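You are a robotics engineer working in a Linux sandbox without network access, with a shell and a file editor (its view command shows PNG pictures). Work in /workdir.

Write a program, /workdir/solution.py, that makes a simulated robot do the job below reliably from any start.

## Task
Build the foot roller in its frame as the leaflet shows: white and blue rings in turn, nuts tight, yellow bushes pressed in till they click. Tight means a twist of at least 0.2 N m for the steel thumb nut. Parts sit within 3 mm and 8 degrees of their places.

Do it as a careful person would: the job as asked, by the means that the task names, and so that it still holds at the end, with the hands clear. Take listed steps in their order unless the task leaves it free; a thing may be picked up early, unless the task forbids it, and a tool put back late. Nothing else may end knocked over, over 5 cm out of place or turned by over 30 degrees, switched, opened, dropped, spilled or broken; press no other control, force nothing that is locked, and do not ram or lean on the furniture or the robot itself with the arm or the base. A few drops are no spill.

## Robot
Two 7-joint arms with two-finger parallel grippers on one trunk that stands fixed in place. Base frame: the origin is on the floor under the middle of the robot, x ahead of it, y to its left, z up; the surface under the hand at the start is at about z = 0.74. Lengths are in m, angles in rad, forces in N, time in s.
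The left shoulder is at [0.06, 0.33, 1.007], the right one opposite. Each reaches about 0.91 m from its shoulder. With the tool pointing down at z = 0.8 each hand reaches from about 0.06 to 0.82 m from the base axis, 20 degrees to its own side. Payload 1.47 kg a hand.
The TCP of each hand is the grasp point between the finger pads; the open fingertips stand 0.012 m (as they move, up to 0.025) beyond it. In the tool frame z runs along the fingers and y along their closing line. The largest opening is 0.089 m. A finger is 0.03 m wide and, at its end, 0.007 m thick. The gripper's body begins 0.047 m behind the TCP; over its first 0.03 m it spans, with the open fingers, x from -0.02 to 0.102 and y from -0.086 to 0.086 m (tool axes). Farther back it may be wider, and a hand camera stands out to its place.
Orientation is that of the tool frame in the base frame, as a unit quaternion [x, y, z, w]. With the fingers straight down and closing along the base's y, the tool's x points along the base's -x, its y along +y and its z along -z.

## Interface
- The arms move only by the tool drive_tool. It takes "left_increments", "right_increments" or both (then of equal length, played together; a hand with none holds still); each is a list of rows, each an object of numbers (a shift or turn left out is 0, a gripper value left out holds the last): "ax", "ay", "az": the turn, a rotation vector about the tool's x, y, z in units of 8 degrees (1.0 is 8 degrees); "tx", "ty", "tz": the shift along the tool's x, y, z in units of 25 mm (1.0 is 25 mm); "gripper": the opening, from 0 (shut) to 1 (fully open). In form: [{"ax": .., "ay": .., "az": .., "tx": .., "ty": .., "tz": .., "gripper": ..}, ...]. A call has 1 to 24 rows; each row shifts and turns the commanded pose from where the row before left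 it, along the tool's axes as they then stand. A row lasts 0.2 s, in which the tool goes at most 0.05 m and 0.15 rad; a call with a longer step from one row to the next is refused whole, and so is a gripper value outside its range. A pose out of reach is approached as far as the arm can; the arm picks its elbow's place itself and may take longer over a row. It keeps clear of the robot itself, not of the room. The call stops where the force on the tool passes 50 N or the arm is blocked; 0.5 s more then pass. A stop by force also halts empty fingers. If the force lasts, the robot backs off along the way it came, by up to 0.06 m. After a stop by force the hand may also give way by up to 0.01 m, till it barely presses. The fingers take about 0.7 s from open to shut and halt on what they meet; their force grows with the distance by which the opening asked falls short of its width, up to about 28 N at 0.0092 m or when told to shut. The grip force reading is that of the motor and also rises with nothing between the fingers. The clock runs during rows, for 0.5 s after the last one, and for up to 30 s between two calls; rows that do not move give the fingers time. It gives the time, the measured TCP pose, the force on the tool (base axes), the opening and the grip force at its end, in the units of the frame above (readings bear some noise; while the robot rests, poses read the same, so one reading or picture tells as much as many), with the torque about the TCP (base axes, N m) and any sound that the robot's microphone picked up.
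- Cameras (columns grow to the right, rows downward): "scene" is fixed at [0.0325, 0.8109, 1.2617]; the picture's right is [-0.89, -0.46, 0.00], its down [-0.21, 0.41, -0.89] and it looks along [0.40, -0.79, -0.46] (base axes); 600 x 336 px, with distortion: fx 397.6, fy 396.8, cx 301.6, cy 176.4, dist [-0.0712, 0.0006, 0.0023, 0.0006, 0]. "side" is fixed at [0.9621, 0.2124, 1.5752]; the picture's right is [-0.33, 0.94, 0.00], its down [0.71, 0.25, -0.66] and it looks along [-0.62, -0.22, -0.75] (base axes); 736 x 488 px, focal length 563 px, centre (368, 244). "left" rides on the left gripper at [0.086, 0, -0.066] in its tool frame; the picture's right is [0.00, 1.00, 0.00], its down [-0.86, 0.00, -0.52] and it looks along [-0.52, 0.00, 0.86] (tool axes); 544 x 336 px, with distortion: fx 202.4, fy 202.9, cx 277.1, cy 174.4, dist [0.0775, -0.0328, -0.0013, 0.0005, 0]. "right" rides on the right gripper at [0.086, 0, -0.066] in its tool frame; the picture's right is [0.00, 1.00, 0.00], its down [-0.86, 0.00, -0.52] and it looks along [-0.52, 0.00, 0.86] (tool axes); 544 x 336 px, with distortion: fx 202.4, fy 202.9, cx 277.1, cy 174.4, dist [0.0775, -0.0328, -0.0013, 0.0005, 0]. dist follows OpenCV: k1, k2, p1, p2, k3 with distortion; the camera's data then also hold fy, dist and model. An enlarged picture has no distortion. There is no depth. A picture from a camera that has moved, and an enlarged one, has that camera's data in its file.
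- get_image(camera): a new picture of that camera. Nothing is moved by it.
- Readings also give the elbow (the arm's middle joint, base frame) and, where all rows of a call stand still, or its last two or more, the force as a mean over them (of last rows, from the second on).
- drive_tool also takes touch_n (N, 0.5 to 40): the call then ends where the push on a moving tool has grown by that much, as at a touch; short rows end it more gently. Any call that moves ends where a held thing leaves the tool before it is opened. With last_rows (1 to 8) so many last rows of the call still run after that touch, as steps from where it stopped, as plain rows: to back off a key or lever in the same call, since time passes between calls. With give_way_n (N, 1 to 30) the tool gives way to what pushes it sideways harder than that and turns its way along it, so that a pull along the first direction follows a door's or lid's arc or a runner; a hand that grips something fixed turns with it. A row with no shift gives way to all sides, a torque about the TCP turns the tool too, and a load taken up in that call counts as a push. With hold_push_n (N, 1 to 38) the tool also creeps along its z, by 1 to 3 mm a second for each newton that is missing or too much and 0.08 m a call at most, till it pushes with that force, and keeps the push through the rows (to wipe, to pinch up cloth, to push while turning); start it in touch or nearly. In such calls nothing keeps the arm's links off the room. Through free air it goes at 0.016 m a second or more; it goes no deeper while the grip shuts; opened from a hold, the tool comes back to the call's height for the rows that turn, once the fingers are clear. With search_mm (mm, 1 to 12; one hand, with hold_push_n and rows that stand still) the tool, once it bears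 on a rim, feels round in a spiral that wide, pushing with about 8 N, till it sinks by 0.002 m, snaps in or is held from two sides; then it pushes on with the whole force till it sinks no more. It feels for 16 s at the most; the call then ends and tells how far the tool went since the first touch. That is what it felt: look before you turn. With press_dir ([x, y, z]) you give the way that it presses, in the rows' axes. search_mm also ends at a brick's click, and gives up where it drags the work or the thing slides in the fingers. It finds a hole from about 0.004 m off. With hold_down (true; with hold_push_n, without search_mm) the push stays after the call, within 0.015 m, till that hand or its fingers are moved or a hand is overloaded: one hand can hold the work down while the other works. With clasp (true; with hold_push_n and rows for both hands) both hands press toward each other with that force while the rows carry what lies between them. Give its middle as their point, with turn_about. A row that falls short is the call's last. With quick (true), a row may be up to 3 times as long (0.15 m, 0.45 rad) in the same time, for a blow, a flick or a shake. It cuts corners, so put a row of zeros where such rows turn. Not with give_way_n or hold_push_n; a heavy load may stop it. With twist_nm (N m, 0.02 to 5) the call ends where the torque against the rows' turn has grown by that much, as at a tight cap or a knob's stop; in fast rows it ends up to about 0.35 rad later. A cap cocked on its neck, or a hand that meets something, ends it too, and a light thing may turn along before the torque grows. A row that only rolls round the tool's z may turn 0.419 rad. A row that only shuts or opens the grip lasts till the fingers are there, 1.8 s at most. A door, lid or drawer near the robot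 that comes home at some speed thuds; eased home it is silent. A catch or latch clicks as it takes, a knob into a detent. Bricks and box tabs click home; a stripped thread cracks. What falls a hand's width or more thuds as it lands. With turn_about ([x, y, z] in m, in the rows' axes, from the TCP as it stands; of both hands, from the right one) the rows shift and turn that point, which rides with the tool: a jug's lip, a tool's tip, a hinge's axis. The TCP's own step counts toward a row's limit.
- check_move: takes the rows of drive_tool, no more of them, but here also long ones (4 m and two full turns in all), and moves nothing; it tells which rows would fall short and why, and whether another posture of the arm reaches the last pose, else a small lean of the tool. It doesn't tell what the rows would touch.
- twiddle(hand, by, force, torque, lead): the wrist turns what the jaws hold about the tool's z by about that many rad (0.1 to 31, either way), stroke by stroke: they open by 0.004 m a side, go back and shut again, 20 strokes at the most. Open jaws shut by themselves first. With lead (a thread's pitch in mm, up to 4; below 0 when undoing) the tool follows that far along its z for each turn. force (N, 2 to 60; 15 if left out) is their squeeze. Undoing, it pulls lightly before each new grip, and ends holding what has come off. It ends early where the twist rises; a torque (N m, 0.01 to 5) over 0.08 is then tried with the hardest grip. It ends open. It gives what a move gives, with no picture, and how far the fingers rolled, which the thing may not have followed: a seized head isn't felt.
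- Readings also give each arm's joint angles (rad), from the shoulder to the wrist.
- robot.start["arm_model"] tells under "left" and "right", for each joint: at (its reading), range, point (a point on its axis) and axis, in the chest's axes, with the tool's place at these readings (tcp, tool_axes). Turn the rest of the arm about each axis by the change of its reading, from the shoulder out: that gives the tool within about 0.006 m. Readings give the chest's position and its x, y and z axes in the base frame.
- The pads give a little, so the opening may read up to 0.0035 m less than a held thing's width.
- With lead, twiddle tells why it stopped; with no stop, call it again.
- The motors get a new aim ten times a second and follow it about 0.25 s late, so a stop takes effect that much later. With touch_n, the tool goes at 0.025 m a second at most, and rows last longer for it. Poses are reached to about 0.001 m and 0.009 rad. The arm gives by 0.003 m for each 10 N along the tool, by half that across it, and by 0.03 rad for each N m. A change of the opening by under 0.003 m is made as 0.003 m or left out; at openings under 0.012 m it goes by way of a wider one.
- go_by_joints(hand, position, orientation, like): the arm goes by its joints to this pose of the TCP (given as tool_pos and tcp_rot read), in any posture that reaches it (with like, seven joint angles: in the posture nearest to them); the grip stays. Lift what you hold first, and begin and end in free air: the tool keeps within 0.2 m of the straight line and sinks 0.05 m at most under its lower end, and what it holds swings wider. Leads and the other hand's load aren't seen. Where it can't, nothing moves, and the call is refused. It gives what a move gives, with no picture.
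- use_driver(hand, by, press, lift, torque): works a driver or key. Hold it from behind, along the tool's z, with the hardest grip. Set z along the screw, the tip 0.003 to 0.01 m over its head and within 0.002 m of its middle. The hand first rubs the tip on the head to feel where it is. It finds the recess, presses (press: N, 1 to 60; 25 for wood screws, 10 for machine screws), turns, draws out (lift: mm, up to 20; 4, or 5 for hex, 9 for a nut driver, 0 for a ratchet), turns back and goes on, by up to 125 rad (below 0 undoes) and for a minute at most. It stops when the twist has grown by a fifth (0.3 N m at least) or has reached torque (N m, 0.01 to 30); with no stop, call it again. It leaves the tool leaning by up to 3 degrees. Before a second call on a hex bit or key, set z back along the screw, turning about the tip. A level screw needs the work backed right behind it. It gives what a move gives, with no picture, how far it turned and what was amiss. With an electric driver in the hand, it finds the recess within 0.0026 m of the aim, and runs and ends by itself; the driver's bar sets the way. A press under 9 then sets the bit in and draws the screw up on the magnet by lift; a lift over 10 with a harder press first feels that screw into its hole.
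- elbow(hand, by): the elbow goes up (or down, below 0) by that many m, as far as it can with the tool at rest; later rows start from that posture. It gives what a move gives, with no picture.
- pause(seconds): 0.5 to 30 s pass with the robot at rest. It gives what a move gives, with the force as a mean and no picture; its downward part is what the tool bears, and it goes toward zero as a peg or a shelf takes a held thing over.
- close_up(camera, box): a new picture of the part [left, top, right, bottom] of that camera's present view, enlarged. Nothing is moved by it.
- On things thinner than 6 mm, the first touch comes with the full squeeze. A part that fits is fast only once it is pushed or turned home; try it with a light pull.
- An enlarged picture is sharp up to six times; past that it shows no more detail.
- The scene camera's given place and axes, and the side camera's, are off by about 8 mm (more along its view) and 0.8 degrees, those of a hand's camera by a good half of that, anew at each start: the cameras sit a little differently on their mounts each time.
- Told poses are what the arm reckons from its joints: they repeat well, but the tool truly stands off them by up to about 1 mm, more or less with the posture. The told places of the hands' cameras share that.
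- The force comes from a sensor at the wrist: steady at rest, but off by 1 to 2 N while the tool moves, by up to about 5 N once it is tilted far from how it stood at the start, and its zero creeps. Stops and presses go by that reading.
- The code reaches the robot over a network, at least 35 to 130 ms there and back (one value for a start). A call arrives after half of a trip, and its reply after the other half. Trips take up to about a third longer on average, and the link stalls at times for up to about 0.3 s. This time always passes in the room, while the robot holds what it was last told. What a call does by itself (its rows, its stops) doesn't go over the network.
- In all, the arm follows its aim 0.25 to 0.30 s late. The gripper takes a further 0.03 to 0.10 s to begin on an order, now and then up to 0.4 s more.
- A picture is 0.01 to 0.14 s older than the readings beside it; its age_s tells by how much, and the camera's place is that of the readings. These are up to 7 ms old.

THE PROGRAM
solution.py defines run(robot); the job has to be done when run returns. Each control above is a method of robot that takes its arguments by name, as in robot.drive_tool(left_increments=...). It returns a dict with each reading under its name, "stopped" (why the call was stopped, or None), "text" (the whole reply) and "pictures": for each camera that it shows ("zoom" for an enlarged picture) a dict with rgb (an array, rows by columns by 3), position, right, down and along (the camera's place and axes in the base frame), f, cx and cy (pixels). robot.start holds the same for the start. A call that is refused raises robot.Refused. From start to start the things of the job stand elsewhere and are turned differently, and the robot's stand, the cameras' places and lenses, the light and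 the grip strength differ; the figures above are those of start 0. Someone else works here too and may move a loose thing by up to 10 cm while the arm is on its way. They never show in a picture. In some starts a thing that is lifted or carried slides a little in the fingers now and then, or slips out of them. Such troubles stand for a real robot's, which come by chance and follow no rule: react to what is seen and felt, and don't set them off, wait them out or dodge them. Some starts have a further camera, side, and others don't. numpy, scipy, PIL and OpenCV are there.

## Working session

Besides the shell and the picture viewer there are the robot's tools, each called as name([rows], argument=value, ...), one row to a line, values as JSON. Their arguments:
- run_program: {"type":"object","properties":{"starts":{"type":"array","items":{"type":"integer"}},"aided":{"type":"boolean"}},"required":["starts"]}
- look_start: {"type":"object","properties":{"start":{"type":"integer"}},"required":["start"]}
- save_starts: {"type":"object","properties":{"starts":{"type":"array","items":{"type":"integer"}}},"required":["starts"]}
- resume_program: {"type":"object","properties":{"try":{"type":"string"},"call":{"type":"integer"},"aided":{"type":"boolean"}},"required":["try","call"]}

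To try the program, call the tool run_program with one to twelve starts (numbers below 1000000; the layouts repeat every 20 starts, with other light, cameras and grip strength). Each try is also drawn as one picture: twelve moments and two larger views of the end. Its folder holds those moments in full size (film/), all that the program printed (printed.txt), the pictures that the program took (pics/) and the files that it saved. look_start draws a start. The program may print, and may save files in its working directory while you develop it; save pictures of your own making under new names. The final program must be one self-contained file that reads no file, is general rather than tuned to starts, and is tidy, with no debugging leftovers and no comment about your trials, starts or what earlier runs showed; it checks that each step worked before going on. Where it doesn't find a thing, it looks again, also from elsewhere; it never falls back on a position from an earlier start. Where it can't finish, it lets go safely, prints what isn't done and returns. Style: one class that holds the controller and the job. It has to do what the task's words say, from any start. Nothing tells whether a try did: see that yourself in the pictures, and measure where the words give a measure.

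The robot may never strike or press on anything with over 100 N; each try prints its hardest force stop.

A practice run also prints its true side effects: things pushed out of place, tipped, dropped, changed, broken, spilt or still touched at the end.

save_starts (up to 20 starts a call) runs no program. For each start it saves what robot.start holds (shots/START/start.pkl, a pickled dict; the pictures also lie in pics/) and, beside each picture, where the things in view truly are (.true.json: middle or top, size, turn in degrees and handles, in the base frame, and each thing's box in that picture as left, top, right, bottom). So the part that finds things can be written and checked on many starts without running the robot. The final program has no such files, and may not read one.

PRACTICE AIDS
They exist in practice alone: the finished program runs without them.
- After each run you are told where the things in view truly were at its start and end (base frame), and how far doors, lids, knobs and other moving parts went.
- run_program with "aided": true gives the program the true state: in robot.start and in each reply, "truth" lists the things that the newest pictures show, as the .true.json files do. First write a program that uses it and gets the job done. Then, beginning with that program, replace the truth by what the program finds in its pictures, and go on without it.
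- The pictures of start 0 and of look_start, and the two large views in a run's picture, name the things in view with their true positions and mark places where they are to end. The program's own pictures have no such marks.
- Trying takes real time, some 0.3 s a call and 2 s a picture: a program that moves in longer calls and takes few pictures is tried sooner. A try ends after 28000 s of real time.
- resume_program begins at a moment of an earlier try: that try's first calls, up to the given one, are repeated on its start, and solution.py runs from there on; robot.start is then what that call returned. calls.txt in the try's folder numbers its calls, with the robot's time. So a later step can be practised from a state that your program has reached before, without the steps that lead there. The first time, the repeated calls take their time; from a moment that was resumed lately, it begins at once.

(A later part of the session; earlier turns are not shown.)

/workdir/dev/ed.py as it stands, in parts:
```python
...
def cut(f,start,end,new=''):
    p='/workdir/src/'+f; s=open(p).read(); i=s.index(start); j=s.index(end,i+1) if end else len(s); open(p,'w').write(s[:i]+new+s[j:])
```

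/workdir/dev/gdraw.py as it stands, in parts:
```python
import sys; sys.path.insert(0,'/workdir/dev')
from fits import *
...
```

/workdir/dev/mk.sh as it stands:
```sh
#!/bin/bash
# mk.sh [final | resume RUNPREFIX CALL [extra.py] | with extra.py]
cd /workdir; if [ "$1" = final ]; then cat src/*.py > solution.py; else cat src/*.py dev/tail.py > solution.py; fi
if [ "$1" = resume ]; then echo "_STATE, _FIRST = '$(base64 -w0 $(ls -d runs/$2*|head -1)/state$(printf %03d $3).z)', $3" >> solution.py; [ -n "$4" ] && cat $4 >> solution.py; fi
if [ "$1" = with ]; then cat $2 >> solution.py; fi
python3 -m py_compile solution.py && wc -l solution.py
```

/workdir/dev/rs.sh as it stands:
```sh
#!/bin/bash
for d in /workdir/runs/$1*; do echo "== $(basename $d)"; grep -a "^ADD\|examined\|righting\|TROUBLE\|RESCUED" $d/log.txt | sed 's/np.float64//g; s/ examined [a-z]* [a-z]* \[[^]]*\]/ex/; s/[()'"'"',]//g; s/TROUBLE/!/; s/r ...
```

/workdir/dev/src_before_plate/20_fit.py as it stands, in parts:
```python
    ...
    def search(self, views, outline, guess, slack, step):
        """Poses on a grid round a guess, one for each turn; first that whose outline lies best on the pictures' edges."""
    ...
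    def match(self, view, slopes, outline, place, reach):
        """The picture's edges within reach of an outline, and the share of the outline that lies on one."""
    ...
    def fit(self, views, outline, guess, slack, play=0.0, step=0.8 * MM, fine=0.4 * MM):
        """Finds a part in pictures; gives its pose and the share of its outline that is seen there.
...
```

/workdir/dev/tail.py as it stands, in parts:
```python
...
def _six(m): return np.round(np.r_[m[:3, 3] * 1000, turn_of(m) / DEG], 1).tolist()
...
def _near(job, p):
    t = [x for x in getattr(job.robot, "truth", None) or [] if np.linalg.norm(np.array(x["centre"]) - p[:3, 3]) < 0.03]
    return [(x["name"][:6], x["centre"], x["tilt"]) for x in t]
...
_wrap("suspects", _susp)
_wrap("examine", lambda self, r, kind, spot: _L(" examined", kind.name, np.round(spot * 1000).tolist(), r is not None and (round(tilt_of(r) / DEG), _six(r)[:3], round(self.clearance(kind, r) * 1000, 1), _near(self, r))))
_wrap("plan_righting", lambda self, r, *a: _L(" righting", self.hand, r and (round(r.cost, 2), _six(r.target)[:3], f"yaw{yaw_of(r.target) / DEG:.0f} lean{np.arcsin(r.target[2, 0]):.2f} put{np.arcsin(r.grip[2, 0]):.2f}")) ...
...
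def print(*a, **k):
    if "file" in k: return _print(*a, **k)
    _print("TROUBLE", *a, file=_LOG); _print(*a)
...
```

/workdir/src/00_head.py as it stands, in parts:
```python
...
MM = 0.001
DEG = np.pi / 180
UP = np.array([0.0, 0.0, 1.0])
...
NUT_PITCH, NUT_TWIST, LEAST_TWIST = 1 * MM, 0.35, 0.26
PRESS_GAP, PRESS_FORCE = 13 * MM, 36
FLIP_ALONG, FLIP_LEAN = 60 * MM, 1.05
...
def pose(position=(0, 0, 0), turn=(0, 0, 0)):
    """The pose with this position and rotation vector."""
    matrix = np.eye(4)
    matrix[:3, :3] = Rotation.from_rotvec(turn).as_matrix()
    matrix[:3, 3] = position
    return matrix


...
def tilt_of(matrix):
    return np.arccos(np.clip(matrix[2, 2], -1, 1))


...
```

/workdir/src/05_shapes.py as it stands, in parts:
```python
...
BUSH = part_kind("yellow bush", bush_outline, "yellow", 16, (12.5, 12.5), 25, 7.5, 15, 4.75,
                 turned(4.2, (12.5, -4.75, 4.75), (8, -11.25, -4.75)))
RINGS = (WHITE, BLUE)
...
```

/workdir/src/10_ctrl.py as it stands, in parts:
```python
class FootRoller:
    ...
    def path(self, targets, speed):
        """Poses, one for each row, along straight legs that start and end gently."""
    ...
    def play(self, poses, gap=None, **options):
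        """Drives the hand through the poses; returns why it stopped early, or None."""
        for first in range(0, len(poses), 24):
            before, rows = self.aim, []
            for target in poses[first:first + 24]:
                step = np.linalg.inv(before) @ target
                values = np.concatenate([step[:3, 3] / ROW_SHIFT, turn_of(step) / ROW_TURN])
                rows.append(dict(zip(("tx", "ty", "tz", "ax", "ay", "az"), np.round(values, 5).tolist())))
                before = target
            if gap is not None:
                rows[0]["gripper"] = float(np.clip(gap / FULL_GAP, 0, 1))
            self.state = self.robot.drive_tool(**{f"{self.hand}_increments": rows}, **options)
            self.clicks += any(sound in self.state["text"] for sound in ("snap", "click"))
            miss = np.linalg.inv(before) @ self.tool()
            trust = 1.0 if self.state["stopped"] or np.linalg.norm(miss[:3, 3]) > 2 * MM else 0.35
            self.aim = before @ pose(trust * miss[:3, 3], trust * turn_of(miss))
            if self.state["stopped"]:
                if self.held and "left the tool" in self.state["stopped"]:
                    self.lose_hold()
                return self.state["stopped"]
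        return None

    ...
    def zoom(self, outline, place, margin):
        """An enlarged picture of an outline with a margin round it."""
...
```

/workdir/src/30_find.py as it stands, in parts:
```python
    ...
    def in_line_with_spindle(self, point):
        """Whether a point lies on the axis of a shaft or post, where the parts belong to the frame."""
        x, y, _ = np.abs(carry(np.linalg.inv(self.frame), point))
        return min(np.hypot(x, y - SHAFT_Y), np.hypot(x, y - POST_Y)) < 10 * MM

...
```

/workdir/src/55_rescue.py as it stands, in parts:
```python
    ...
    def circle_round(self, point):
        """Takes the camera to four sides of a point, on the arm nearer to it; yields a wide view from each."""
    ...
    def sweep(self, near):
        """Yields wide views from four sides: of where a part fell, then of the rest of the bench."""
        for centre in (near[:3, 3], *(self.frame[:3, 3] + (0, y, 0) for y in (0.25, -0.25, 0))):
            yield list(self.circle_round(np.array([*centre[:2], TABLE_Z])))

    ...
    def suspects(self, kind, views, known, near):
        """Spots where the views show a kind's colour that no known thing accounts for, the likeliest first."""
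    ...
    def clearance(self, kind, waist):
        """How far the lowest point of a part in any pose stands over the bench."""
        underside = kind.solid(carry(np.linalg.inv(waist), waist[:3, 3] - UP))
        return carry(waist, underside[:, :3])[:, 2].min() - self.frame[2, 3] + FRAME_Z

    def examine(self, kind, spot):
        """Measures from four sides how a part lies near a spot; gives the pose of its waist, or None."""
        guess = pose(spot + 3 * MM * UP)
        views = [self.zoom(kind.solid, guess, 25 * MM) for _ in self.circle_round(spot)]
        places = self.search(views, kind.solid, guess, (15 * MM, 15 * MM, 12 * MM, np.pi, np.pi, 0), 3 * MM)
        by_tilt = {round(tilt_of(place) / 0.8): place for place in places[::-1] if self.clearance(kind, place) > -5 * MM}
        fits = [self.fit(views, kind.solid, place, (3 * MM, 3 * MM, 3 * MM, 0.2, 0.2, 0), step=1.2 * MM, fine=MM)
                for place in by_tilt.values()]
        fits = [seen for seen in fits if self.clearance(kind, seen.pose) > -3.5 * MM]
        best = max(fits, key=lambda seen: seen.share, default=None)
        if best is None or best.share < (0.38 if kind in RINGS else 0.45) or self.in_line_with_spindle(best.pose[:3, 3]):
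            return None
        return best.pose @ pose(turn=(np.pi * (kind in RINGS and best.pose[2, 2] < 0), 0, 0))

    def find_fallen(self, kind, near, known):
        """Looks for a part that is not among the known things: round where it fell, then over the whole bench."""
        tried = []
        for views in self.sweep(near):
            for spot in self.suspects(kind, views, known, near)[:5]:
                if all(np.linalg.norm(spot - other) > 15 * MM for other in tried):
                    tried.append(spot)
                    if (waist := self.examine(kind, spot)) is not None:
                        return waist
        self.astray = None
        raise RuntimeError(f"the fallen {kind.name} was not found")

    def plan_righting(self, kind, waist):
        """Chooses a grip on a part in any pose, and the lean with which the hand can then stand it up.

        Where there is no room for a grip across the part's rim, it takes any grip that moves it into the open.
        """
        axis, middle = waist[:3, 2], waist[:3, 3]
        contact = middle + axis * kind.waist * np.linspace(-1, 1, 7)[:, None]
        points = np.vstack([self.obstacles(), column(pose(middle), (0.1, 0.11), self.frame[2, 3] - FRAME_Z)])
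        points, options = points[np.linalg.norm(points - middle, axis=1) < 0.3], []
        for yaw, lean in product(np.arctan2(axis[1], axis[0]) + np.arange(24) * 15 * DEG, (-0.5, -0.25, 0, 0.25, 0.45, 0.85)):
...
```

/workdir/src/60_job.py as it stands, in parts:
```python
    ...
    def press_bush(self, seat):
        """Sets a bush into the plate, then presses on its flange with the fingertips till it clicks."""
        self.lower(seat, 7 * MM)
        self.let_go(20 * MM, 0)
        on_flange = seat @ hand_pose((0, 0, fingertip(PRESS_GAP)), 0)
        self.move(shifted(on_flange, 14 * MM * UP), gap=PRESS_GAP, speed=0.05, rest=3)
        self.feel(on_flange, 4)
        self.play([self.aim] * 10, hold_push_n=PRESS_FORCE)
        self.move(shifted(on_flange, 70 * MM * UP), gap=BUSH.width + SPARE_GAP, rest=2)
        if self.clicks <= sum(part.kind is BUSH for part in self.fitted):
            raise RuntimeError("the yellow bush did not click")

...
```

```bash
cd /workdir; cat dev/x3.py; dev/mk.sh with dev/x3.py
```

```text
_ODDS = {"shaft": 0, "white ring": 0.3, "blue ring": 0.4, "top plate": 0, "thumb nut": 0.65, "yellow bush": 0.65}
def _PRE(job):
    rng = np.random.default_rng(int(job.robot.start["pictures"]["left"]["rgb"].sum()) % 100000 + len(job.fitted))
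    real, count = job.robot._r, {}
    class Dropper:
        start, Refused = real.start, real.Refused
        def __getattr__(s, n): return getattr(real, n)
        def drive_tool(s, **k):
            import sys
            names = [sys._getframe(i).f_code.co_name for i in range(1, 7)]
            rows = k.get(job.hand + "_increments")
            step = len(job.fitted)
            if job.held and "bring" in names and "travel" in names and len(rows) > 7 and count.get(step, 0) < 2 and rng.random() < _ODDS[job.held.kind.name]:
                count[step] = count.get(step, 0) + 1
                at = int(rng.uniform(0.3, 0.85) * len(rows))
                rows[at]["gripper"] = (job.held.kind.width + 0.014) / FULL_GAP
                k[job.hand + "_increments"] = rows[:at + 4]
                st = dict(real.drive_tool(**k)); st["stopped"] = "injected: the held thing left the tool"
                return st
            return real.drive_tool(**k)
    job.robot._r = Dropper()
1614 solution.py
```

run_program(starts=[8,9,10,11], aided=true)

```text
start 8: the program ran to its end; ended at 2177 s after 923 calls; force stops 0; side effects: none; picture: runs/036_start8/film.png
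truly, at the start (base frame, m): hexagon shaft middle [0.425, 0.035, 0.815], turned -90.0 degrees; knobbed ring middle [0.357, -0.006, 0.749], turned 179.0 degrees; ribbed ring middle [0.37, -0.428, 0.749], turned -125.0 degrees; knobbed ring middle [0.522, 0.186, 0.749], turned -172.0 degrees; ribbed ring middle [0.528, -0.441, 0.749], turned -5.0 degrees; knobbed ring middle [0.615, 0.41, 0.749], turned 159.0 degrees; hexagon shaft middle [0.425, -0.035, 0.815], turned -90.0 degrees; ribbed ring middle [0.669, -0.259, 0.749], turned -39.0 degrees; knobbed ring middle [0.444, 0.097, 0.749], turned 86.0 degrees; ribbed ring middle [0.696, -0.105, 0.749], turned -87.0 degrees; knobbed ring middle [0.525, 0.459, 0.749], turned 178.0 degrees; ribbed ring middle [0.526, -0.312, 0.749], turned -48.0 degrees; side plate middle [0.428, 0.242, 0.745], turned -83.0 degrees; flanged bush middle [0.45, -0.314, 0.748], turned -44.0 degrees; steel thumb nut middle [0.597, -0.243, 0.747], turned -37.0 degrees; flanged bush middle [0.422, -0.108, 0.748], turned 154.0 degrees
truly, at the end (base frame, m): hexagon shaft middle [0.555, 0.03, 0.823], turned -89.0 degrees; knobbed ring middle [0.556, 0.03, 0.817], turned -119.0 degrees; ribbed ring middle [0.556, -0.03, 0.853], turned -61.0 degrees; knobbed ring middle [0.556, -0.03, 0.799], turned -122.0 degrees; ribbed ring middle [0.555, 0.03, 0.835], turned 61.0 degrees; knobbed ring middle [0.556, -0.03, 0.835], turned 59.0 degrees; hexagon shaft middle [0.555, -0.03, 0.823], turned -91.0 degrees; ribbed ring middle [0.555, 0.03, 0.799], turned 0.0 degrees; knobbed ring middle [0.555, 0.03, 0.781], turned 120.0 degrees; ribbed ring middle [0.556, -0.03, 0.781], turned -122.0 degrees; knobbed ring middle [0.555, 0.03, 0.853], turned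 120.0 degrees; ribbed ring middle [0.556, -0.03, 0.817], turned -1.0 degrees; side plate middle [0.556, 0.001, 0.869], turned -90.0 degrees; flanged bush middle [0.556, -0.029, 0.877], turned 88.0 degrees; steel thumb nut middle [0.555, -0.076, 0.882], turned 73.0 degrees; flanged bush middle [0.556, 0.031, 0.877], turned 79.0 degrees
Trying again: the blue ring has slipped out of the fingers.
Trying again: the white ring has slipped out of the fingers.
Trying again: the white ring has slipped out of the fingers.
Trying again: the thumb nut has slipped out of the fingers.
Trying again: the thumb nut has slipped out of the fingers.
Trying again: the thumb nut is no longer where it was.
Trying again: the thumb nut has slipped out of the fingers.
Trying again: the thumb nut has slipped out of the fingers.
Trying again: the thumb nut has slipped out of the fingers.
Trying again: the thumb nut has slipped out of the fingers.
Trying again: the thumb nut has slipped out of the fingers.
Trying again: the thumb nut has slipped out of the fingers.
Trying again: the yellow bush has slipped out of the fingers.
Trying again: the yellow bush has slipped out of the fingers.
Trying again: the yellow bush has slipped out of the fingers.
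fitted 17 calls 923

start 9: the program ran to its end; ended at 1573 s after 622 calls; force stops 0; side effects: none; picture: runs/036_start9/film.png
truly, at the start (base frame, m): hexagon shaft middle [0.325, -0.065, 0.815], turned -90.0 degrees; knobbed ring middle [0.56, 0.316, 0.749], turned -43.0 degrees; ribbed ring middle [0.509, -0.306, 0.749], turned 74.0 degrees; knobbed ring middle [0.556, -0.166, 0.749], turned 156.0 degrees; ribbed ring middle [0.62, -0.416, 0.749], turned 20.0 degrees; knobbed ring middle [0.312, 0.103, 0.749], turned -101.0 degrees; hexagon shaft middle [0.325, -0.135, 0.815], turned -90.0 degrees; ribbed ring middle [0.389, -0.369, 0.749], turned 146.0 degrees; knobbed ring middle [0.647, 0.165, 0.749], turned 29.0 degrees; ribbed ring middle [0.506, -0.515, 0.749], turned 52.0 degrees; knobbed ring middle [0.435, 0.072, 0.749], turned 68.0 degrees; ribbed ring middle [0.29, -0.357, 0.749], turned -140.0 degrees; side plate middle [0.35, 0.244, 0.745], turned 115.0 degrees; flanged bush middle [0.348, -0.241, 0.748], turned 57.0 degrees; steel thumb nut middle [0.436, -0.476, 0.747], turned 81.0 degrees; flanged bush middle [0.258, -0.301, 0.748], turned 98.0 degrees
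truly, at the end (base frame, m): hexagon shaft middle [0.455, -0.07, 0.823], turned -91.0 degrees; knobbed ring middle [0.455, -0.069, 0.853], turned -61.0 degrees; ribbed ring middle [0.456, -0.129, 0.781], turned 120.0 degrees; knobbed ring middle [0.455, -0.07, 0.781], turned 179.0 degrees; ribbed ring middle [0.455, -0.069, 0.835], turned 59.0 degrees; knobbed ring middle [0.455, -0.07, 0.817], turned -61.0 degrees; hexagon shaft middle [0.456, -0.13, 0.823], turned -90.0 degrees; ribbed ring middle [0.455, -0.07, 0.799], turned 179.0 degrees; knobbed ring middle [0.456, -0.129, 0.835], turned 0.0 degrees; ribbed ring middle [0.456, -0.13, 0.853], turned 120.0 degrees; knobbed ring middle [0.456, -0.129, 0.799], turned 0.0 degrees; ribbed ring middle [0.456, -0.129, 0.817], turned -120.0 degrees; side plate middle [0.456, -0.1, 0.869], turned 90.0 degrees; flanged bush middle [0.456, -0.07, 0.877], turned -57.0 degrees; steel thumb nut middle [0.455, -0.176, 0.882], turned 144.0 degrees; flanged bush middle [0.456, -0.13, 0.877], turned 157.0 degrees
Trying again: the white ring has slipped out of the fingers.
Trying again: the white ring has slipped out of the fingers.
Trying again: the white ring has slipped out of the fingers.
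Trying again: the white ring has slipped out of the fingers.
Trying again: the yellow bush has slipped out of the fingers.
Trying again: the yellow bush has slipped out of the fingers.
Trying again: the yellow bush has slipped out of the fingers.
fitted 17 calls 622

start 10: the program ran to its end; ended at 3800 s after 1371 calls; force stops 0; side effects: fr nut0 on the floor; picture: runs/036_start10/film.png
truly, at the start (base frame, m): hexagon shaft middle [0.375, 0.085, 0.815], turned -90.0 degrees; knobbed ring middle [0.484, 0.352, 0.749], turned 119.0 degrees; ribbed ring middle [0.471, -0.287, 0.749], turned 61.0 degrees; knobbed ring middle [0.507, 0.527, 0.749], turned 100.0 degrees; ribbed ring middle [0.348, -0.099, 0.749], turned 40.0 degrees; knobbed ring middle [0.486, 0.218, 0.749], turned 41.0 degrees; hexagon shaft middle [0.375, 0.015, 0.815], turned -90.0 degrees; ribbed ring middle [0.733, -0.19, 0.749], turned 111.0 degrees; knobbed ring middle [0.602, 0.11, 0.749], turned 44.0 degrees; ribbed ring middle [0.322, 0.06, 0.749], turned 142.0 degrees; knobbed ring middle [0.347, 0.436, 0.749], turned -128.0 degrees; ribbed ring middle [0.556, -0.113, 0.749], turned -158.0 degrees; side plate middle [0.343, 0.258, 0.745], turned 97.0 degrees; flanged bush middle [0.627, -0.002, 0.748], turned 41.0 degrees; steel thumb nut middle [0.374, -0.266, 0.747], turned -90.0 degrees; flanged bush middle [0.652, -0.324, 0.748], turned 24.0 degrees
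truly, at the end (base frame, m): hexagon shaft middle [0.505, 0.08, 0.823], turned -90.0 degrees; knobbed ring middle [0.505, 0.08, 0.817], turned 59.0 degrees; ribbed ring middle [0.505, 0.02, 0.853], turned 62.0 degrees; knobbed ring middle [0.505, 0.08, 0.853], turned -120.0 degrees; ribbed ring middle [0.505, 0.02, 0.817], turned 62.0 degrees; knobbed ring middle [0.505, 0.02, 0.799], turned 1.0 degrees; hexagon shaft middle [0.505, 0.02, 0.823], turned -89.0 degrees; ribbed ring middle [0.505, 0.08, 0.835], turned 179.0 degrees; knobbed ring middle [0.505, 0.08, 0.781], turned 59.0 degrees; ribbed ring middle [0.505, 0.08, 0.799], turned -121.0 degrees; knobbed ring middle [0.505, 0.02, 0.835], turned -178.0 degrees; ribbed ring middle [0.505, 0.02, 0.781], turned -119.0 degrees; side plate middle [0.505, 0.05, 0.869], turned 90.0 degrees; flanged bush middle [0.627, -0.002, 0.748], turned 41.0 degrees; steel thumb nut middle [-0.32, -1.482, 0.014], turned 90.0 degrees; flanged bush middle [0.652, -0.324, 0.748], turned 24.0 degrees
Trying again: the blue ring has slipped out of the fingers.
Trying again: the blue ring has slipped out of the fingers.
Trying again: the blue ring has slipped out of the fingers.
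Trying again: the blue ring has slipped out of the fingers.
Trying again: the blue ring has slipped out of the fingers.
Trying again: the white ring has slipped out of the fingers.
Trying again: the white ring has slipped out of the fingers.
Trying again: the thumb nut has slipped out of the fingers.
Trying again: the thumb nut has slipped out of the fingers.
Trying again: there is no room to grip the thumb nut.
Trying again: the fingers did not close on the thumb nut.
Trying again: there is no room to grip the thumb nut.
Trying again: there is no room to grip the thumb nut.
Trying again: there is no room to grip the thumb nut.
Stopped because there is no room to grip the thumb nut. Not done: thumb nut, yellow bush, yellow bush.
fitted 14 calls 1371

start 11: the program ran to its end; ended at 2172 s after 874 calls; force stops 0; side effects: none; picture: runs/036_start11/film.png
truly, at the start (base frame, m): hexagon shaft middle [0.275, 0.035, 0.815], turned -90.0 degrees; knobbed ring middle [0.525, -0.056, 0.749], turned 87.0 degrees; ribbed ring middle [0.293, -0.134, 0.749], turned 93.0 degrees; knobbed ring middle [0.537, 0.079, 0.749], turned -130.0 degrees; ribbed ring middle [0.498, -0.245, 0.749], turned 83.0 degrees; knobbed ring middle [0.462, 0.225, 0.749], turned -34.0 degrees; hexagon shaft middle [0.275, -0.035, 0.815], turned -90.0 degrees; ribbed ring middle [0.295, -0.263, 0.749], turned -141.0 degrees; knobbed ring middle [0.33, 0.109, 0.749], turned 80.0 degrees; ribbed ring middle [0.416, -0.25, 0.749], turned 130.0 degrees; knobbed ring middle [0.456, 0.351, 0.749], turned -20.0 degrees; ribbed ring middle [0.469, -0.473, 0.749], turned 9.0 degrees; side plate middle [0.314, 0.28, 0.745], turned -108.0 degrees; flanged bush middle [0.363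, -0.143, 0.748], turned 39.0 degrees; steel thumb nut middle [0.492, -0.155, 0.747], turned 104.0 degrees; flanged bush middle [0.313, -0.44, 0.748], turned 30.0 degrees
truly, at the end (base frame, m): hexagon shaft middle [0.405, 0.031, 0.823], turned -90.0 degrees; knobbed ring middle [0.405, -0.03, 0.799], turned 59.0 degrees; ribbed ring middle [0.405, -0.029, 0.781], turned 59.0 degrees; knobbed ring middle [0.405, 0.031, 0.817], turned -61.0 degrees; ribbed ring middle [0.405, -0.029, 0.817], turned 180.0 degrees; knobbed ring middle [0.405, -0.029, 0.835], turned -61.0 degrees; hexagon shaft middle [0.405, -0.029, 0.823], turned -90.0 degrees; ribbed ring middle [0.405, 0.031, 0.835], turned -121.0 degrees; knobbed ring middle [0.405, 0.031, 0.781], turned -1.0 degrees; ribbed ring middle [0.405, 0.031, 0.799], turned 179.0 degrees; knobbed ring middle [0.405, 0.031, 0.853], turned -61.0 degrees; ribbed ring middle [0.405, -0.029, 0.853], turned 119.0 degrees; side plate middle [0.405, 0.001, 0.869], turned -90.0 degrees; flanged bush middle [0.406, 0.031, 0.877], turned 29.0 degrees; steel thumb nut middle [0.405, 0.076, 0.882], turned -17.0 degrees; flanged bush middle [0.405, -0.029, 0.877], turned 85.0 degrees
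Trying again: the blue ring is no longer where it was.
Trying again: the blue ring has slipped out of the fingers.
Trying again: the blue ring has slipped out of the fingers.
Trying again: the white ring has slipped out of the fingers.
Trying again: the blue ring has slipped out of the fingers.
Trying again: the thumb nut has slipped out of the fingers.
Trying again: the thumb nut has slipped out of the fingers.
Trying again: the yellow bush has slipped out of the fingers.
Trying again: the yellow bush has slipped out of the fingers.
Trying again: the yellow bush has slipped out of the fingers.
Trying again: the yellow bush has slipped out of the fingers.
fitted 17 calls 874
```

```bash
cd /workdir; dev/rs.sh 036 700 | grep -a "==\|rt \|!" | cut -c1-520 | head -70
```

```text
== 036_start10
|ADD shaft 30 call 51|ADD 1 shaft -30 call 66|ADD 2 blue ring -30 call 82|! Trying again: the blue ring has slipped out of the fingers.|ADD 3 white ring 30 call 97|ADD 4 blue ring 30 call 115|ADD 5 white ring -30 call 133|ADD 6 blue ring -30 call 150|! Trying again: the blue ring has slipped out of the fingers.|ex 3 [420.8 -98.1 749.5] -0.9 [ribbed [0.42 -0.098 0.749] 0]|ADD 7 white ring 30 call 205|ADD 8 blue ring 30 call 223|! Trying again: the blue ring has slipped out of the fingers.|ex 5 [595.1 -52.9 749.2] -1
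== 036_start11
|ADD shaft 30 call 50|ADD 1 shaft -30 call 66|ADD 2 blue ring -30 call 82|ADD 3 white ring 30 call 99|ADD 4 blue ring 30 call 116|! Trying again: the blue ring is no longer where it was.|! Trying again: the blue ring has slipped out of the fingers.|ex 3 [520.1 9.6 749.0] -2.3 [ribbed [0.52 0.01 0.749] 0]|ADD 5 white ring -30 call 181|ADD 6 blue ring -30 call 198|! Trying again: the blue ring has slipped out of the fingers.|ex 4 [497.4 -53.9 749.3] -2.2 [ribbed [0.498 -0.053 0.749] 0]|ADD 7 white ring 30 call 252|! 
== 036_start8
|ADD shaft 30 call 48|ADD 1 shaft -30 call 63|ADD 2 blue ring -30 call 79|! Trying again: the blue ring has slipped out of the fingers.|ADD 3 white ring 30 call 94|ADD 4 blue ring 30 call 111|ADD 5 white ring -30 call 130|ADD 6 blue ring -30 call 150|ADD 7 white ring 30 call 168|ADD 8 blue ring 30 call 185|ADD 9 white ring -30 call 202|! Trying again: the white ring has slipped out of the fingers.|ex 5 [699.8 -20.1 748.8] -2.0 [knobbe [0.699 -0.02 0.749] 180]|ADD 10 blue ring -30 call 271|ADD 11 white ring 30 call 
== 036_start9
|ADD shaft 30 call 51|ADD 1 shaft -30 call 66|ADD 2 blue ring -30 call 82|ADD 3 white ring 30 call 99|! Trying again: the white ring has slipped out of the fingers.|ex 1 [560.5 -92.0 749.6] -0.9 [knobbe [0.562 -0.092 0.749] 0]|! Trying again: the white ring has slipped out of the fingers.|ex 2 [547.3 -65.4 748.9] -1.8 [knobbe [0.548 -0.066 0.749] 0]|ADD 4 blue ring 30 call 190|ADD 5 white ring -30 call 206|! Trying again: the white ring has slipped out of the fingers.|ex 2 [375.5 -121.2 749.5] -1.1 [knobbe [0.376 -
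```

```bash
cd /workdir; awk '/^ADD 14/{p=1} p' runs/036_start10/log.txt | grep -a "TROUBLE\|examined\|pick_up\|righting\|heard\|stopped" | sed 's/np.float64//g' | cut -c1-210 | sed 's/  #\([0-9]*\) .*heard/#\1 heard/' | grep -v "False" | head -50
```

```text
#495 heard: thud
TROUBLE Trying again: the thumb nut has slipped out of the fingers.
 examined thumb nut [446.0, -116.0, 752.0] (179, [444.6, -116.7, 745.0], (-0.7), [('steel ', [0.444, -0.116, 0.747], 180)])
 righting right ((9.25), [444.8, -117.5, 771.5], 'yaw107 lean-0.50 put1.00')
 pick_up right 9.3 [444.8, -117.5, 771.5] yaw107 lean-0.5 flips None
  #530 drive r t1187 r12 {'touch_n': 3} p[416.5, -149.0, 765.9] F[3.7, 0.5, 1.2] M[-0.11, 0.34, 0.25] g27.5 q[0.7, 0.9, -0.4, 2.8, -0.4, -1.6, 0.1] stopped in row 12 (right hand): the force on the tool changed 
 examined thumb nut [430.0, -130.0, 752.0] (90, [430.2, -129.3, 754.3], (0.5), [('steel ', [0.428, -0.13, 0.754], 90)])
 righting right ((-1.59), [438.2, -125.7, 772.3], 'yaw-156 lean-0.25 put1.00')
 pick_up right -1.6 [438.2, -125.7, 772.3] yaw-156 lean-0.25 flips None
  #561 drive r t1269 r12 {'touch_n': 3} p[422.6, -139.5, 766.1] F[3.5, 0.6, 0.8] M[-0.13, 0.36, 0.08] g28.9 q[1.2, 0.9, -0.6, 2.8, 0.0, -1.4, 0.6] stopped in row 12 (right hand): the force on the tool changed b
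 examined thumb nut [434.0, -138.0, 752.0] (2, [433.5, -138.5, 750.7], (0.0), [('steel ', [0.433, -0.138, 0.747], 0)])
#595 heard: thud
TROUBLE Trying again: the thumb nut has slipped out of the fingers.
#596 heard: thud
#597 heard: thud
 examined thumb nut [472.0, 78.0, 752.0] (97, [486.9, 77.1, 758.2], (3.9), [('knobbe', [0.505, 0.08, 0.781], 0)])
 righting right None
 righting left None
TROUBLE Trying again: there is no room to grip the thumb nut.
 examined thumb nut [378.0, -16.0, 752.0] (90, [367.5, -15.7, 755.3], (1.6), [])
 righting right ((-1.25), [363.1, -32.5, 770.4], 'yaw75 lean-0.50 put1.00')
 pick_up right -1.2 [363.1, -32.5, 770.4] yaw75 lean-0.5 flips None
TROUBLE Trying again: the fingers did not close on the thumb nut.
 examined thumb nut [470.0, 22.0, 752.0] (70, [486.6, 38.5, 755.7], (1.1), [])
 righting right None
 righting left None
TROUBLE Trying again: there is no room to grip the thumb nut.
 examined thumb nut [472.0, 78.0, 752.0] (83, [486.7, 71.5, 760.8], (8.2), [('knobbe', [0.505, 0.08, 0.781], 0)])
 righting left None
 righting right None
TROUBLE Trying again: there is no room to grip the thumb nut.
 examined thumb nut [470.0, 22.0, 752.0] (91, [471.4, 23.0, 754.8], (2.8), [])
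 righting left None
 righting right None
TROUBLE Trying again: there is no room to grip the thumb nut.
 examined thumb nut [470.0, 22.0, 752.0] (70, [486.7, 38.6, 756.3], (1.7), [])
 righting right None
 righting left None
TROUBLE Stopped because there is no room to grip the thumb nut. Not done: thumb nut, yellow bush, yellow bush.
```

```bash
cd /workdir; cat > dev/exstat.py <<'E'
import re,glob,sys,collections
import numpy as np
res=collections.defaultdict(list)
for f in sorted(glob.glob('runs/*/log.txt')):
    if int(f[5:8])<int(sys.argv[1]): continue
    fits=[]; aided=False
    for l in open(f,errors='ignore'):
        m=re.match(r' fit\d+ examine (\S+) ([\d.]+) d\[.*?\] at(\[.*?\])',l)
        if m: fits.append((float(m[2]),eval(m[3])))
        if l.startswith(' examined'):
            l=l.replace('np.float64','')
            m=re.match(r' examined (.*?) (\[.*?\]) (.*)',l); r=eval(m[3])
            if r:
                sh=[s for s,p in fits if np.allclose(p,r[1],atol=0.2)]
                key={'thumb nut':'steel ','yellow bush':'flange','white ring':'knobbe','blue ring':'ribbed'}[m[1]]
                true=any(t[0]==key and np.hypot(t[1][0]*1000-r[1][0],t[1][1]*1000-r[1][1])<8 for t in r[3])
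                if sh: res[m[1],true].append((sh[0],f[5:8]))
            fits=[]
for k in sorted(res): print(k,len(res[k]),' '.join(f'{s:.2f}'[1:]+('' if k[1] else '@'+r) for s,r in sorted(res[k])[:45]))
E
python3 dev/exstat.py 22; ls runs | cut -c1-3 | uniq | tr '\n' ' '
```

```text
('blue ring', False) 4 .50@024 .53@030 .54@023 .55@023
('blue ring', True) 43 .41 .46 .47 .47 .47 .48 .49 .49 .49 .49 .49 .49 .50 .50 .50 .50 .51 .51 .52 .52 .52 .52 .52 .52 .52 .53 .53 .53 .54 .54 .55 .55 .55 .55 .55 .56 .57 .67 .83 .84 .87 .88 .90
('thumb nut', False) 48 .27@026 .28@023 .28@036 .45@036 .46@026 .46@036 .47@026 .47@026 .47@036 .48@026 .48@026 .48@026 .48@026 .48@036 .50@026 .50@036 .51@036 .52@022 .52@022 .53@022 .55@022 .59@022 .61@024 .61@030 .61@036 .62@024 .62@036 .63@022 .63@022 .63@022 .63@026 .63@026 .64@022 .64@026 .64@030 .64@036 .65@022 .65@022 .65@026 .65@030 .66@022 .67@026 .69@022 .72@022 .74@022
('thumb nut', True) 27 .57 .59 .61 .61 .62 .62 .63 .64 .64 .64 .65 .65 .66 .66 .66 .67 .70 .71 .72 .73 .73 .74 .75 .76 .77 .79 .89
('white ring', False) 8 .39@026 .49@026 .54@026 .56@023 .61@023 .65@030 .65@030 .66@030
('white ring', True) 38 .39 .49 .52 .53 .54 .55 .57 .59 .59 .60 .60 .60 .60 .62 .63 .63 .64 .65 .65 .65 .66 .66 .66 .66 .67 .67 .68 .68 .69 .69 .70 .70 .70 .71 .72 .72 .72 .73
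('yellow bush', False) 7 .76@030 .78@030 .78@030 .80@030 .81@030 .81@030 .82@030
('yellow bush', True) 54 .38 .38 .38 .39 .40 .41 .41 .41 .42 .43 .43 .44 .45 .45 .45 .45 .45 .45 .45 .46 .46 .47 .47 .48 .69 .79 .80 .81 .81 .82 .84 .85 .87 .89 .90 .90 .91 .92 .93 .94 .94 .95 .95 .96 .97
002 003 004 005 006 007 008 009 010 011 012 013 014 015 016 017 018 019 020 021 022 023 024 025 026 027 028 029 030 031 032 033 034 035 036 
```

```bash
cd /workdir; cp -r src dev/src_before_tidy; python3 - <<'E'
import sys; sys.path.insert(0,'/workdir/dev'); from ed import *
cut('55_rescue.py','    def examine','    def plan_righting','''    def examine(self, kind, spot):
        """Measures from four sides how a part lies near a spot; gives the fit of its waist, or None."""
        guess = pose(spot + 3 * MM * UP)
        views = [self.zoom(kind.solid, guess, 25 * MM) for _ in self.circle_round(spot)]
        places = self.search(views, kind.solid, guess, (15 * MM, 15 * MM, 12 * MM, np.pi, np.pi, 0), 3 * MM)
        places = [place for place in places if self.clearance(kind, place) > -5 * MM]
        best_by_tilt = {round(tilt_of(place) / 0.8): place for place in reversed(places)}
        fits = [self.fit(views, kind.solid, place, (3 * MM, 3 * MM, 3 * MM, 0.2, 0.2, 0), step=1.2 * MM, fine=MM)
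                for place in best_by_tilt.values()]
        fits = [seen for seen in fits if self.clearance(kind, seen.pose) > -3.5 * MM]
        best = max(fits, key=lambda seen: seen.share, default=None)
        least = 0.38 if kind in RINGS else 0.45
        if best is None or best.share < least or self.in_line_with_spindle(best.pose[:3, 3]):
            return None
        if kind in RINGS and best.pose[2, 2] < 0:
            best.pose = best.pose @ pose(turn=(np.pi, 0, 0))
        return best

    def find_fallen(self, kind, near, known):
        """The waist's pose of a part that is not among the known things. A doubtful fit is the last resort."""
        tried, doubtful = [], []
        for views in self.sweep(near):
            for spot in self.suspects(kind, views, known, near)[:5]:
                if all(np.linalg.norm(spot - other) > 15 * MM for other in tried):
                    tried.append(spot)
                    if (seen := self.examine(kind, spot)) is not None:
                        if kind in RINGS or seen.share > 0.56:
                            return seen.pose
                        doubtful.append(seen)
        if doubtful:
            return max(doubtful, key=lambda seen: seen.share).pose
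        self.astray = None
        raise RuntimeError(f"the fallen {kind.name} was not found")

''')
t=open('/workdir/dev/tail.py').read()
t=t.replace('r is not None and (round(tilt_of(r) / DEG), _six(r)[:3], round(self.clearance(kind, r) * 1000, 1), _near(self, r))','r is not None and (round(tilt_of(r.pose) / DEG), _six(r.pose)[:3], round(self.clearance(kind, r.pose) * 1000, 1), _near(self, r.pose))')
open('/workdir/dev/tail.py','w').write(t)
E
cat dev/ed.py; awk 'length>120{print FILENAME":"FNR": "$0}' src/*.py | sed 's/src\///'
```

```text
def sub(f,a,b):
    p='/workdir/src/'+f; s=open(p).read(); assert s.count(a)==1,(f,s.count(a),a); open(p,'w').write(s.replace(a,b))
def cut(f,start,end,new=''):
    p='/workdir/src/'+f; s=open(p).read(); i=s.index(start); j=s.index(end,i+1) if end else len(s); open(p,'w').write(s[:i]+new+s[j:])
05_shapes.py:117:     rims = [(radius, z) for radius, *ends in discs for z in ends] + [(bore, discs[:, 1].min()), (bore, discs[:, 2].max())]
05_shapes.py:118:     rims = [[*(radius * spoke), z, -spoke[1], spoke[0], 0] for radius, z in rims for spoke in spokes[::1 + (radius < 5 * MM)]]
05_shapes.py:144: NUT = part_kind("thumb nut", nut_outline, "shiny", 15, (14, 14), 27, 4, 18, 5, turned(3.3, (13.3, -5, 5), (7.5, -10, -5)))
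05_shapes.py:203:     return np.vstack([np.column_stack([flat, np.full(len(flat), z)]) for z in np.arange(top, TABLE_Z - 5 * MM, -12 * MM)])
20_fit.py:24:         """Poses on a grid round a guess, one for each turn; first that whose outline lies best on the pictures' edges."""
20_fit.py:100:             values = solve(lambda v: np.concatenate([self.misfit(matches, placed(v)) for matches in sets] + [v ** 3 / 10 + v / 5]),
30_find.py:53:             scores = mask[self.cell(spots[:, beyond < 0])].mean(1) * chart.mat[self.cell(spots[:, beyond > 4 * MM])].mean(1)
30_find.py:112:             score, place = self.best_block(chart, chart.seen & ~chart.mat, JIG_HALF, np.arange(-30, 31, 5) * DEG, likely)
40_plan.py:12:         points = [column(frame @ pose((x, side * y, 0)), half, floor + top) for x, y, *half, top in RELIEF for side in (-1, 1)]
40_plan.py:16:         points += [column(thing.pose, thing.kind.half, thing.pose[2, 3]) for thing in self.things if thing is not without]
40_plan.py:19:         return np.vstack(points + [np.column_stack([MAP_X[3 * rows], MAP_Y[3 * cols], TABLE_Z + depth[rows, cols] / 0.3])])
40_plan.py:35:         rooms = (self.room(place, self.held.kind.width, points, self.held) for place in [self.aim] + self.path([target], 0.15))
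40_plan.py:43:         return hand_pose((0, 0, hold - kind.height), 0, lean) @ pose((-10 * MM * np.sin(lean), 0, -fingertip(kind.width)))
40_plan.py:74:                             + 2 * abs(lean) + 0.5 * (hand != self.hand) + 0.3 * abs(self.wrist_angle(hand, target) + 0.5)
40_plan.py:104:                             and self.room(shifted(target, 5 * MM * UP), kind.width + SPARE_GAP, points, self.held) > 10 * MM):
50_handle.py:155:         for thing in sorted((thing for thing in self.things if thing.kind is SHAFT), key=lambda thing: distance(thing.pose, seat)):
50_handle.py:156:             self.travel(self.drawn_in(hand_pose((*thing.pose[:2, 3], TRAVEL_Z), SIDE[self.hand] * np.pi / 2)), FULL_GAP, rest=2)
55_rescue.py:89:         for yaw, lean in product(np.arctan2(axis[1], axis[0]) + np.arange(24) * 15 * DEG, (-0.5, -0.25, 0, 0.25, 0.45, 0.85)):
55_rescue.py:95:             effort = (6 * abs(turn - righted) + askew if askew < 0.3 else 25 - 3 * askew) + 0.3 * abs(lean) + 2 * (lean > 0.5)
55_rescue.py:107:                         options.append(SimpleNamespace(cost=effort + (fall / 10 - min(room, 5 * MM) / 3 - cover / 2) / MM,
55_rescue.py:108:                                                        hand=self.hand, lean=lean, target=target, width=width, grip=shifted(grip, (fall - kind.waist) * UP)))
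55_rescue.py:115:             if tilt_of(waist) < 13 * DEG and self.clearance(kind, waist) < 3 * MM and not self.on_fixture(waist[:3, 3], kind.half[1]):
57_plate.py:12:                 close = [self.zoom(slab_outline, spot @ tipped_plate(), 30 * MM) for _ in self.circle_round(spot[:3, 3])]
57_plate.py:56:         tipped = shifted(tipped_plate(0, -105 * DEG), (67 * MM, 0, 0)) if plan.flips else tipped_plate(on_edge * 65 * DEG)
```

```bash
cd /workdir; cat runs/03[06]*/log.txt | grep -a "snap\|click" | sed 's/.*q\[[^]]*\]//' | sed 's/[0-9.-]\+/N/g' | sort | uniq -c | sort -rn | head; echo; cat runs/03[06]*/log.txt | grep -a "twidd" | sed 's/.*q\[[^]]*\]//' | sed 's/[0-9.-]\+/N/g' | sort | uniq -c | sort -rn | cut -c1-330| head; echo; cat runs/0[23]*/log.txt | grep -a "search_mm" | sed 's/.*q\[[^]]*\]//' | sed 's/[0-9.-]\+/N/g' | sort | uniq -c | sort -rn | cut -c1-330| head; grep -a -h "heard: .*\(snap\|click\)" runs/030*/log.txt | cut -c1-110 | head -8
```

```text
     27  heard: snap
      1  heard: snap | stops so far: N, the hardest at N N | stopped in row N (right hand): the force on the tool passed its limit at N N (the readings are from after the stop); the commanded pose is now the measured one

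     61  fingers rolled: N | strokes: N
     28  fingers rolled: N | strokes: N | stopped: the twist at the wrist rose to the torque asked for
      3  fingers rolled: N | strokes: N | stopped: it turns too hard, or the strokes slip, at about N N m

      5  the right tool went since the first touch: [N, N, N] | stopped in row N (right hand): it sank and bears again, or is held from two sides; the commanded pose is now the measured one
      3  the right tool went since the first touch: [N, N, N]
      1  the left tool went since the first touch: [N, N, N]
  #358 drive r t1017 r10 {'hold_push_n': 36} p[406.1, -18.8, 910.1] F[-10.5, -11.9, 36.9] M[-0.36, 0.63, 0.0] 
  #380 drive l t1057 r10 {'hold_push_n': 36} p[405.6, -81.1, 909.9] F[-9.2, 11.8, 35.0] M[0.41, 0.31, -0.03] g
  #363 drive r t978 r10 {'hold_push_n': 36} p[557.1, -18.9, 910.4] F[-13.3, -8.6, 36.3] M[-0.22, 0.54, 0.02] g
  #385 drive r t1016 r10 {'hold_push_n': 36} p[558.4, -78.9, 910.4] F[-11.4, -5.6, 36.7] M[-0.24, 0.62, 0.03] 
  #358 drive r t1016 r10 {'hold_push_n': 36} p[456.0, 31.3, 910.7] F[-8.4, -10.8, 33.4] M[-0.41, 0.52, 0.02] g
  #383 drive l t1060 r10 {'hold_push_n': 36} p[456.7, -30.5, 911.5] F[-9.7, 10.4, 36.8] M[0.43, 0.39, 0.01] g1
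  #379 drive r t1009 r10 {'hold_push_n': 36} p[505.5, 132.5, 910.4] F[-10.9, -10.3, 35.1] M[-0.39, 0.37, 0.03]
  #402 drive r t1045 r10 {'hold_push_n': 36} p[507.6, 71.7, 910.6] F[-1.3, -1.6, 4.0] M[-0.04, -0.02, 0.0] g12
```

```bash
cd /workdir; grep -a -B3 -A2 "stops so far" runs/030_start103/log.txt | head -7 | cut -c1-330; echo; grep -a -h "'hold_push_n': 36" runs/0[23]*/log.txt | sed 's/.*F\[\([^]]*\)\].*/\1/' | python3 -c "
import sys,numpy as np
a=np.array([eval(l) for l in sys.stdin]); n=np.linalg.norm(a,axis=1); print(len(a),np.percentile(n,[5,50,90,99,100]).round(1),np.percentile(np.hypot(a[:,0],a[:,1]),[5,50,90,100]).round(1))"; grep -a -l "hold_push_n': 36.*stops so far" runs/*/log.txt; grep -a -c "did not click" runs/*/log.txt | grep -v ":0"; grep -a -h "hold_push_n': [23]" runs/00*/log.txt runs/01[0-2]*/log.txt | sed "s/.*\(r[0-9]* {[^}]*}\).*F\(\[[^]]*\]\).*q\[[^]]*\]/\1 \2/" | cut -c1-100 | head -20
```

```text
  #399 drive r t1040 r3  p[506.4, 72.1, 922.9] F[-0.6, 0.4, 0.4] M[-0.04, -0.09, 0.01] g36.7 q[0.6, 0.5, 0.2, 1.5, -0.1, 1.1, -0.8] 
  #400 drive r t1042 r4  p[505.9, 70.7, 923.1] F[-0.6, 0.2, 0.4] M[-0.01, -0.08, 0.0] g12.7 q[0.6, 0.5, 0.2, 1.5, -0.1, 1.1, -0.8] 
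  #401 drive r t1044 r6 {'touch_n': 4} p[506.0, 71.0, 911.7] F[-1.0, 0.0, 3.8] M[-0.08, -0.05, 0.01] g12.7 q[0.6, 0.5, 0.2, 1.6, -0.1, 1.1, -0.8] 
  #402 drive r t1045 r10 {'hold_push_n': 36} p[507.6, 71.7, 910.6] F[-1.3, -1.6, 4.0] M[-0.04, -0.02, 0.0] g12.7 q[0.6, 0.5, 0.2, 1.5, -0.1, 1.1, -0.8] heard: snap | stops so far: 1, the hardest at 50 N | stopped in row 7 (right hand): the force on the tool passed its limit at 50 N (the readings are from after the stop); the com
  #403 drive r t1047 r6  p[504.9, 71.1, 979.0] F[-0.8, 0.4, 0.4] M[-0.05, -0.1, 0.0] g36.7 q[0.6, 0.4, 0.2, 1.4, -0.1, 1.3, -0.8] stops so far: 1, the hardest at 50 N
 fit91 on_spindle bush 0.83 d[-0.9, 0.2, 0.3, 0.1, -0.2, -0.0] at[505.7, 71.7, 885.2]
  #405 drive r t1052 r18  p[329.2, -520.0, 1027.5] F[-0.7, 0.2, 0.6] M[-0.02, -0.1, 0.0] g36.7 q[-0.1, -0.6, -0.4, 2.3, -0.2, 1.3, -1.1] stops so far: 1, the hardest at 50 N

85 [36.  38.2 40.  41.2 41.5] [10.7 13.6 15.9 17.2]
runs/030_start103/log.txt
```

```bash
cd /workdir; python3 - <<'E'
import sys; sys.path.insert(0,'/workdir/dev'); from ed import *
sub('10_ctrl.py','''self.clicks += any(sound in self.state["text"] for sound in ("snap", "click"))''','''self.clicks += bool(re.search(r"heard:.*(snap|click)", self.state["text"]))''')
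sub('60_job.py','''        self.play([self.aim] * 10, hold_push_n=PRESS_FORCE)
''','''        pressed_in = sum(part.kind is BUSH for part in self.fitted)
        for force in PRESS_FORCES:
            self.play([self.aim] * 10, hold_push_n=force)
            if self.clicks > pressed_in:
                break
''')
sub('60_job.py','''        if self.clicks <= sum(part.kind is BUSH for part in self.fitted):''','''        if self.clicks <= pressed_in:''')
sub('00_head.py','PRESS_GAP, PRESS_FORCE = 13 * MM, 36','PRESS_GAP, PRESS_FORCES = 13 * MM, (10, 15, 20, 24, 28, 32, 36)')
E
grep -a "ADD 15" runs/030_start10[03]/log.txt; dev/mk.sh resume 030_start104 423
```

```text
runs/030_start100/log.txt:ADD 15 yellow bush 30 call 340
runs/030_start103/log.txt:ADD 15 yellow bush 30 call 359
1606 solution.py
```

resume_program(try="030_start104", call=423)

```text
start 104: the program ran to its end; ended at 1182 s after 48 calls; force stops 0; side effects: none; picture: runs/037_start104/film.png
truly, at the start (base frame, m): hexagon shaft middle [0.375, -0.015, 0.815], turned -90.0 degrees; knobbed ring middle [0.638, 0.01, 0.749], turned -90.0 degrees; ribbed ring middle [0.514, -0.258, 0.749], turned 24.0 degrees; knobbed ring middle [0.555, 0.336, 0.749], turned -135.0 degrees; ribbed ring middle [0.382, -0.49, 0.749], turned 122.0 degrees; knobbed ring middle [0.4, 0.107, 0.749], turned 121.0 degrees; hexagon shaft middle [0.375, -0.085, 0.815], turned -90.0 degrees; ribbed ring middle [0.653, -0.113, 0.749], turned 136.0 degrees; knobbed ring middle [0.437, -0.102, 0.749], turned -83.0 degrees; ribbed ring middle [0.53, -0.352, 0.749], turned -82.0 degrees; knobbed ring middle [0.74, 0.121, 0.749], turned -38.0 degrees; ribbed ring middle [0.576, -0.165, 0.749],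 turned -143.0 degrees; side plate middle [0.457, 0.283, 0.745], turned -84.0 degrees; flanged bush middle [0.313, 0.045, 0.748], turned 104.0 degrees; steel thumb nut middle [0.304, -0.099, 0.747], turned 173.0 degrees; flanged bush middle [0.571, -0.074, 0.748], turned 65.0 degrees
truly, at the end (base frame, m): hexagon shaft middle [0.505, -0.02, 0.823], turned -90.0 degrees; knobbed ring middle [0.506, -0.08, 0.799], turned -60.0 degrees; ribbed ring middle [0.505, -0.08, 0.817], turned 60.0 degrees; knobbed ring middle [0.505, -0.02, 0.853], turned 180.0 degrees; ribbed ring middle [0.505, -0.08, 0.853], turned 180.0 degrees; knobbed ring middle [0.505, -0.02, 0.817], turned 120.0 degrees; hexagon shaft middle [0.505, -0.08, 0.823], turned -90.0 degrees; ribbed ring middle [0.505, -0.02, 0.799], turned 120.0 degrees; knobbed ring middle [0.505, -0.02, 0.781], turned -60.0 degrees; ribbed ring middle [0.505, -0.02, 0.835], turned -60.0 degrees; knobbed ring middle [0.506, -0.08, 0.835], turned -60.0 degrees; ribbed ring middle [0.505, -0.08, 0.781], turned -60.0 degrees; side plate middle [0.505, -0.05, 0.869], turned -90.0 degrees; flanged bush middle [0.506, -0.08, 0.877], turned 90.0 degrees; steel thumb nut middle [0.505, 0.026, 0.882], turned 164.0 degrees; flanged bush middle [0.505, -0.02, 0.877], turned -146.0 degrees
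fitted 17 calls 471
```

```bash
cd /workdir; grep -a -B1 "hold_push" runs/037_start104/log.txt | sed 's/q\[[^]]*\]//' | cut -c1-200
```

```text
  #437 drive r t1112 r6 {'touch_n': 4} p[504.9, -20.0, 911.4] F[0.4, 0.2, 1.8] M[-0.06, 0.02, 0.02] g12.7  
  #438 drive r t1115 r10 {'hold_push_n': 10} p[505.3, -19.6, 911.2] F[-1.2, -1.7, 9.9] M[-0.1, 0.08, 0.02] g12.7  
  #439 drive r t1117 r10 {'hold_push_n': 15} p[505.4, -19.5, 911.1] F[-2.7, -3.1, 14.9] M[-0.14, 0.16, 0.02] g12.7  
  #440 drive r t1120 r10 {'hold_push_n': 20} p[505.6, -19.4, 911.0] F[-4.8, -4.8, 20.0] M[-0.18, 0.24, 0.02] g13.2  
  #441 drive r t1123 r10 {'hold_push_n': 24} p[505.5, -19.7, 909.8] F[-6.5, -6.2, 23.9] M[-0.24, 0.33, 0.06] g13.7  heard: snap
--
  #463 drive l t1163 r6 {'touch_n': 4} p[504.9, -80.8, 911.2] F[-0.3, -0.2, 0.7] M[0.05, -0.04, 0.0] g12.7  stopped in row 6 (left hand): the force on the tool changed by as much as was asked; the com
  #464 drive l t1166 r10 {'hold_push_n': 10} p[505.3, -81.1, 911.0] F[-3.0, 1.6, 9.9] M[0.12, 0.02, 0.01] g12.7  
  #465 drive l t1168 r10 {'hold_push_n': 15} p[505.5, -81.3, 910.9] F[-4.9, 3.9, 15.8] M[0.21, 0.13, 0.01] g13.2  
  #466 drive l t1171 r10 {'hold_push_n': 20} p[505.5, -81.2, 910.8] F[-4.9, 3.6, 18.9] M[0.24, 0.15, 0.0] g13.2  
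  #467 drive l t1174 r10 {'hold_push_n': 24} p[505.8, -81.0, 910.0] F[-6.5, 6.4, 23.1] M[0.3, 0.27, -0.02] g13.2  heard: snap
```

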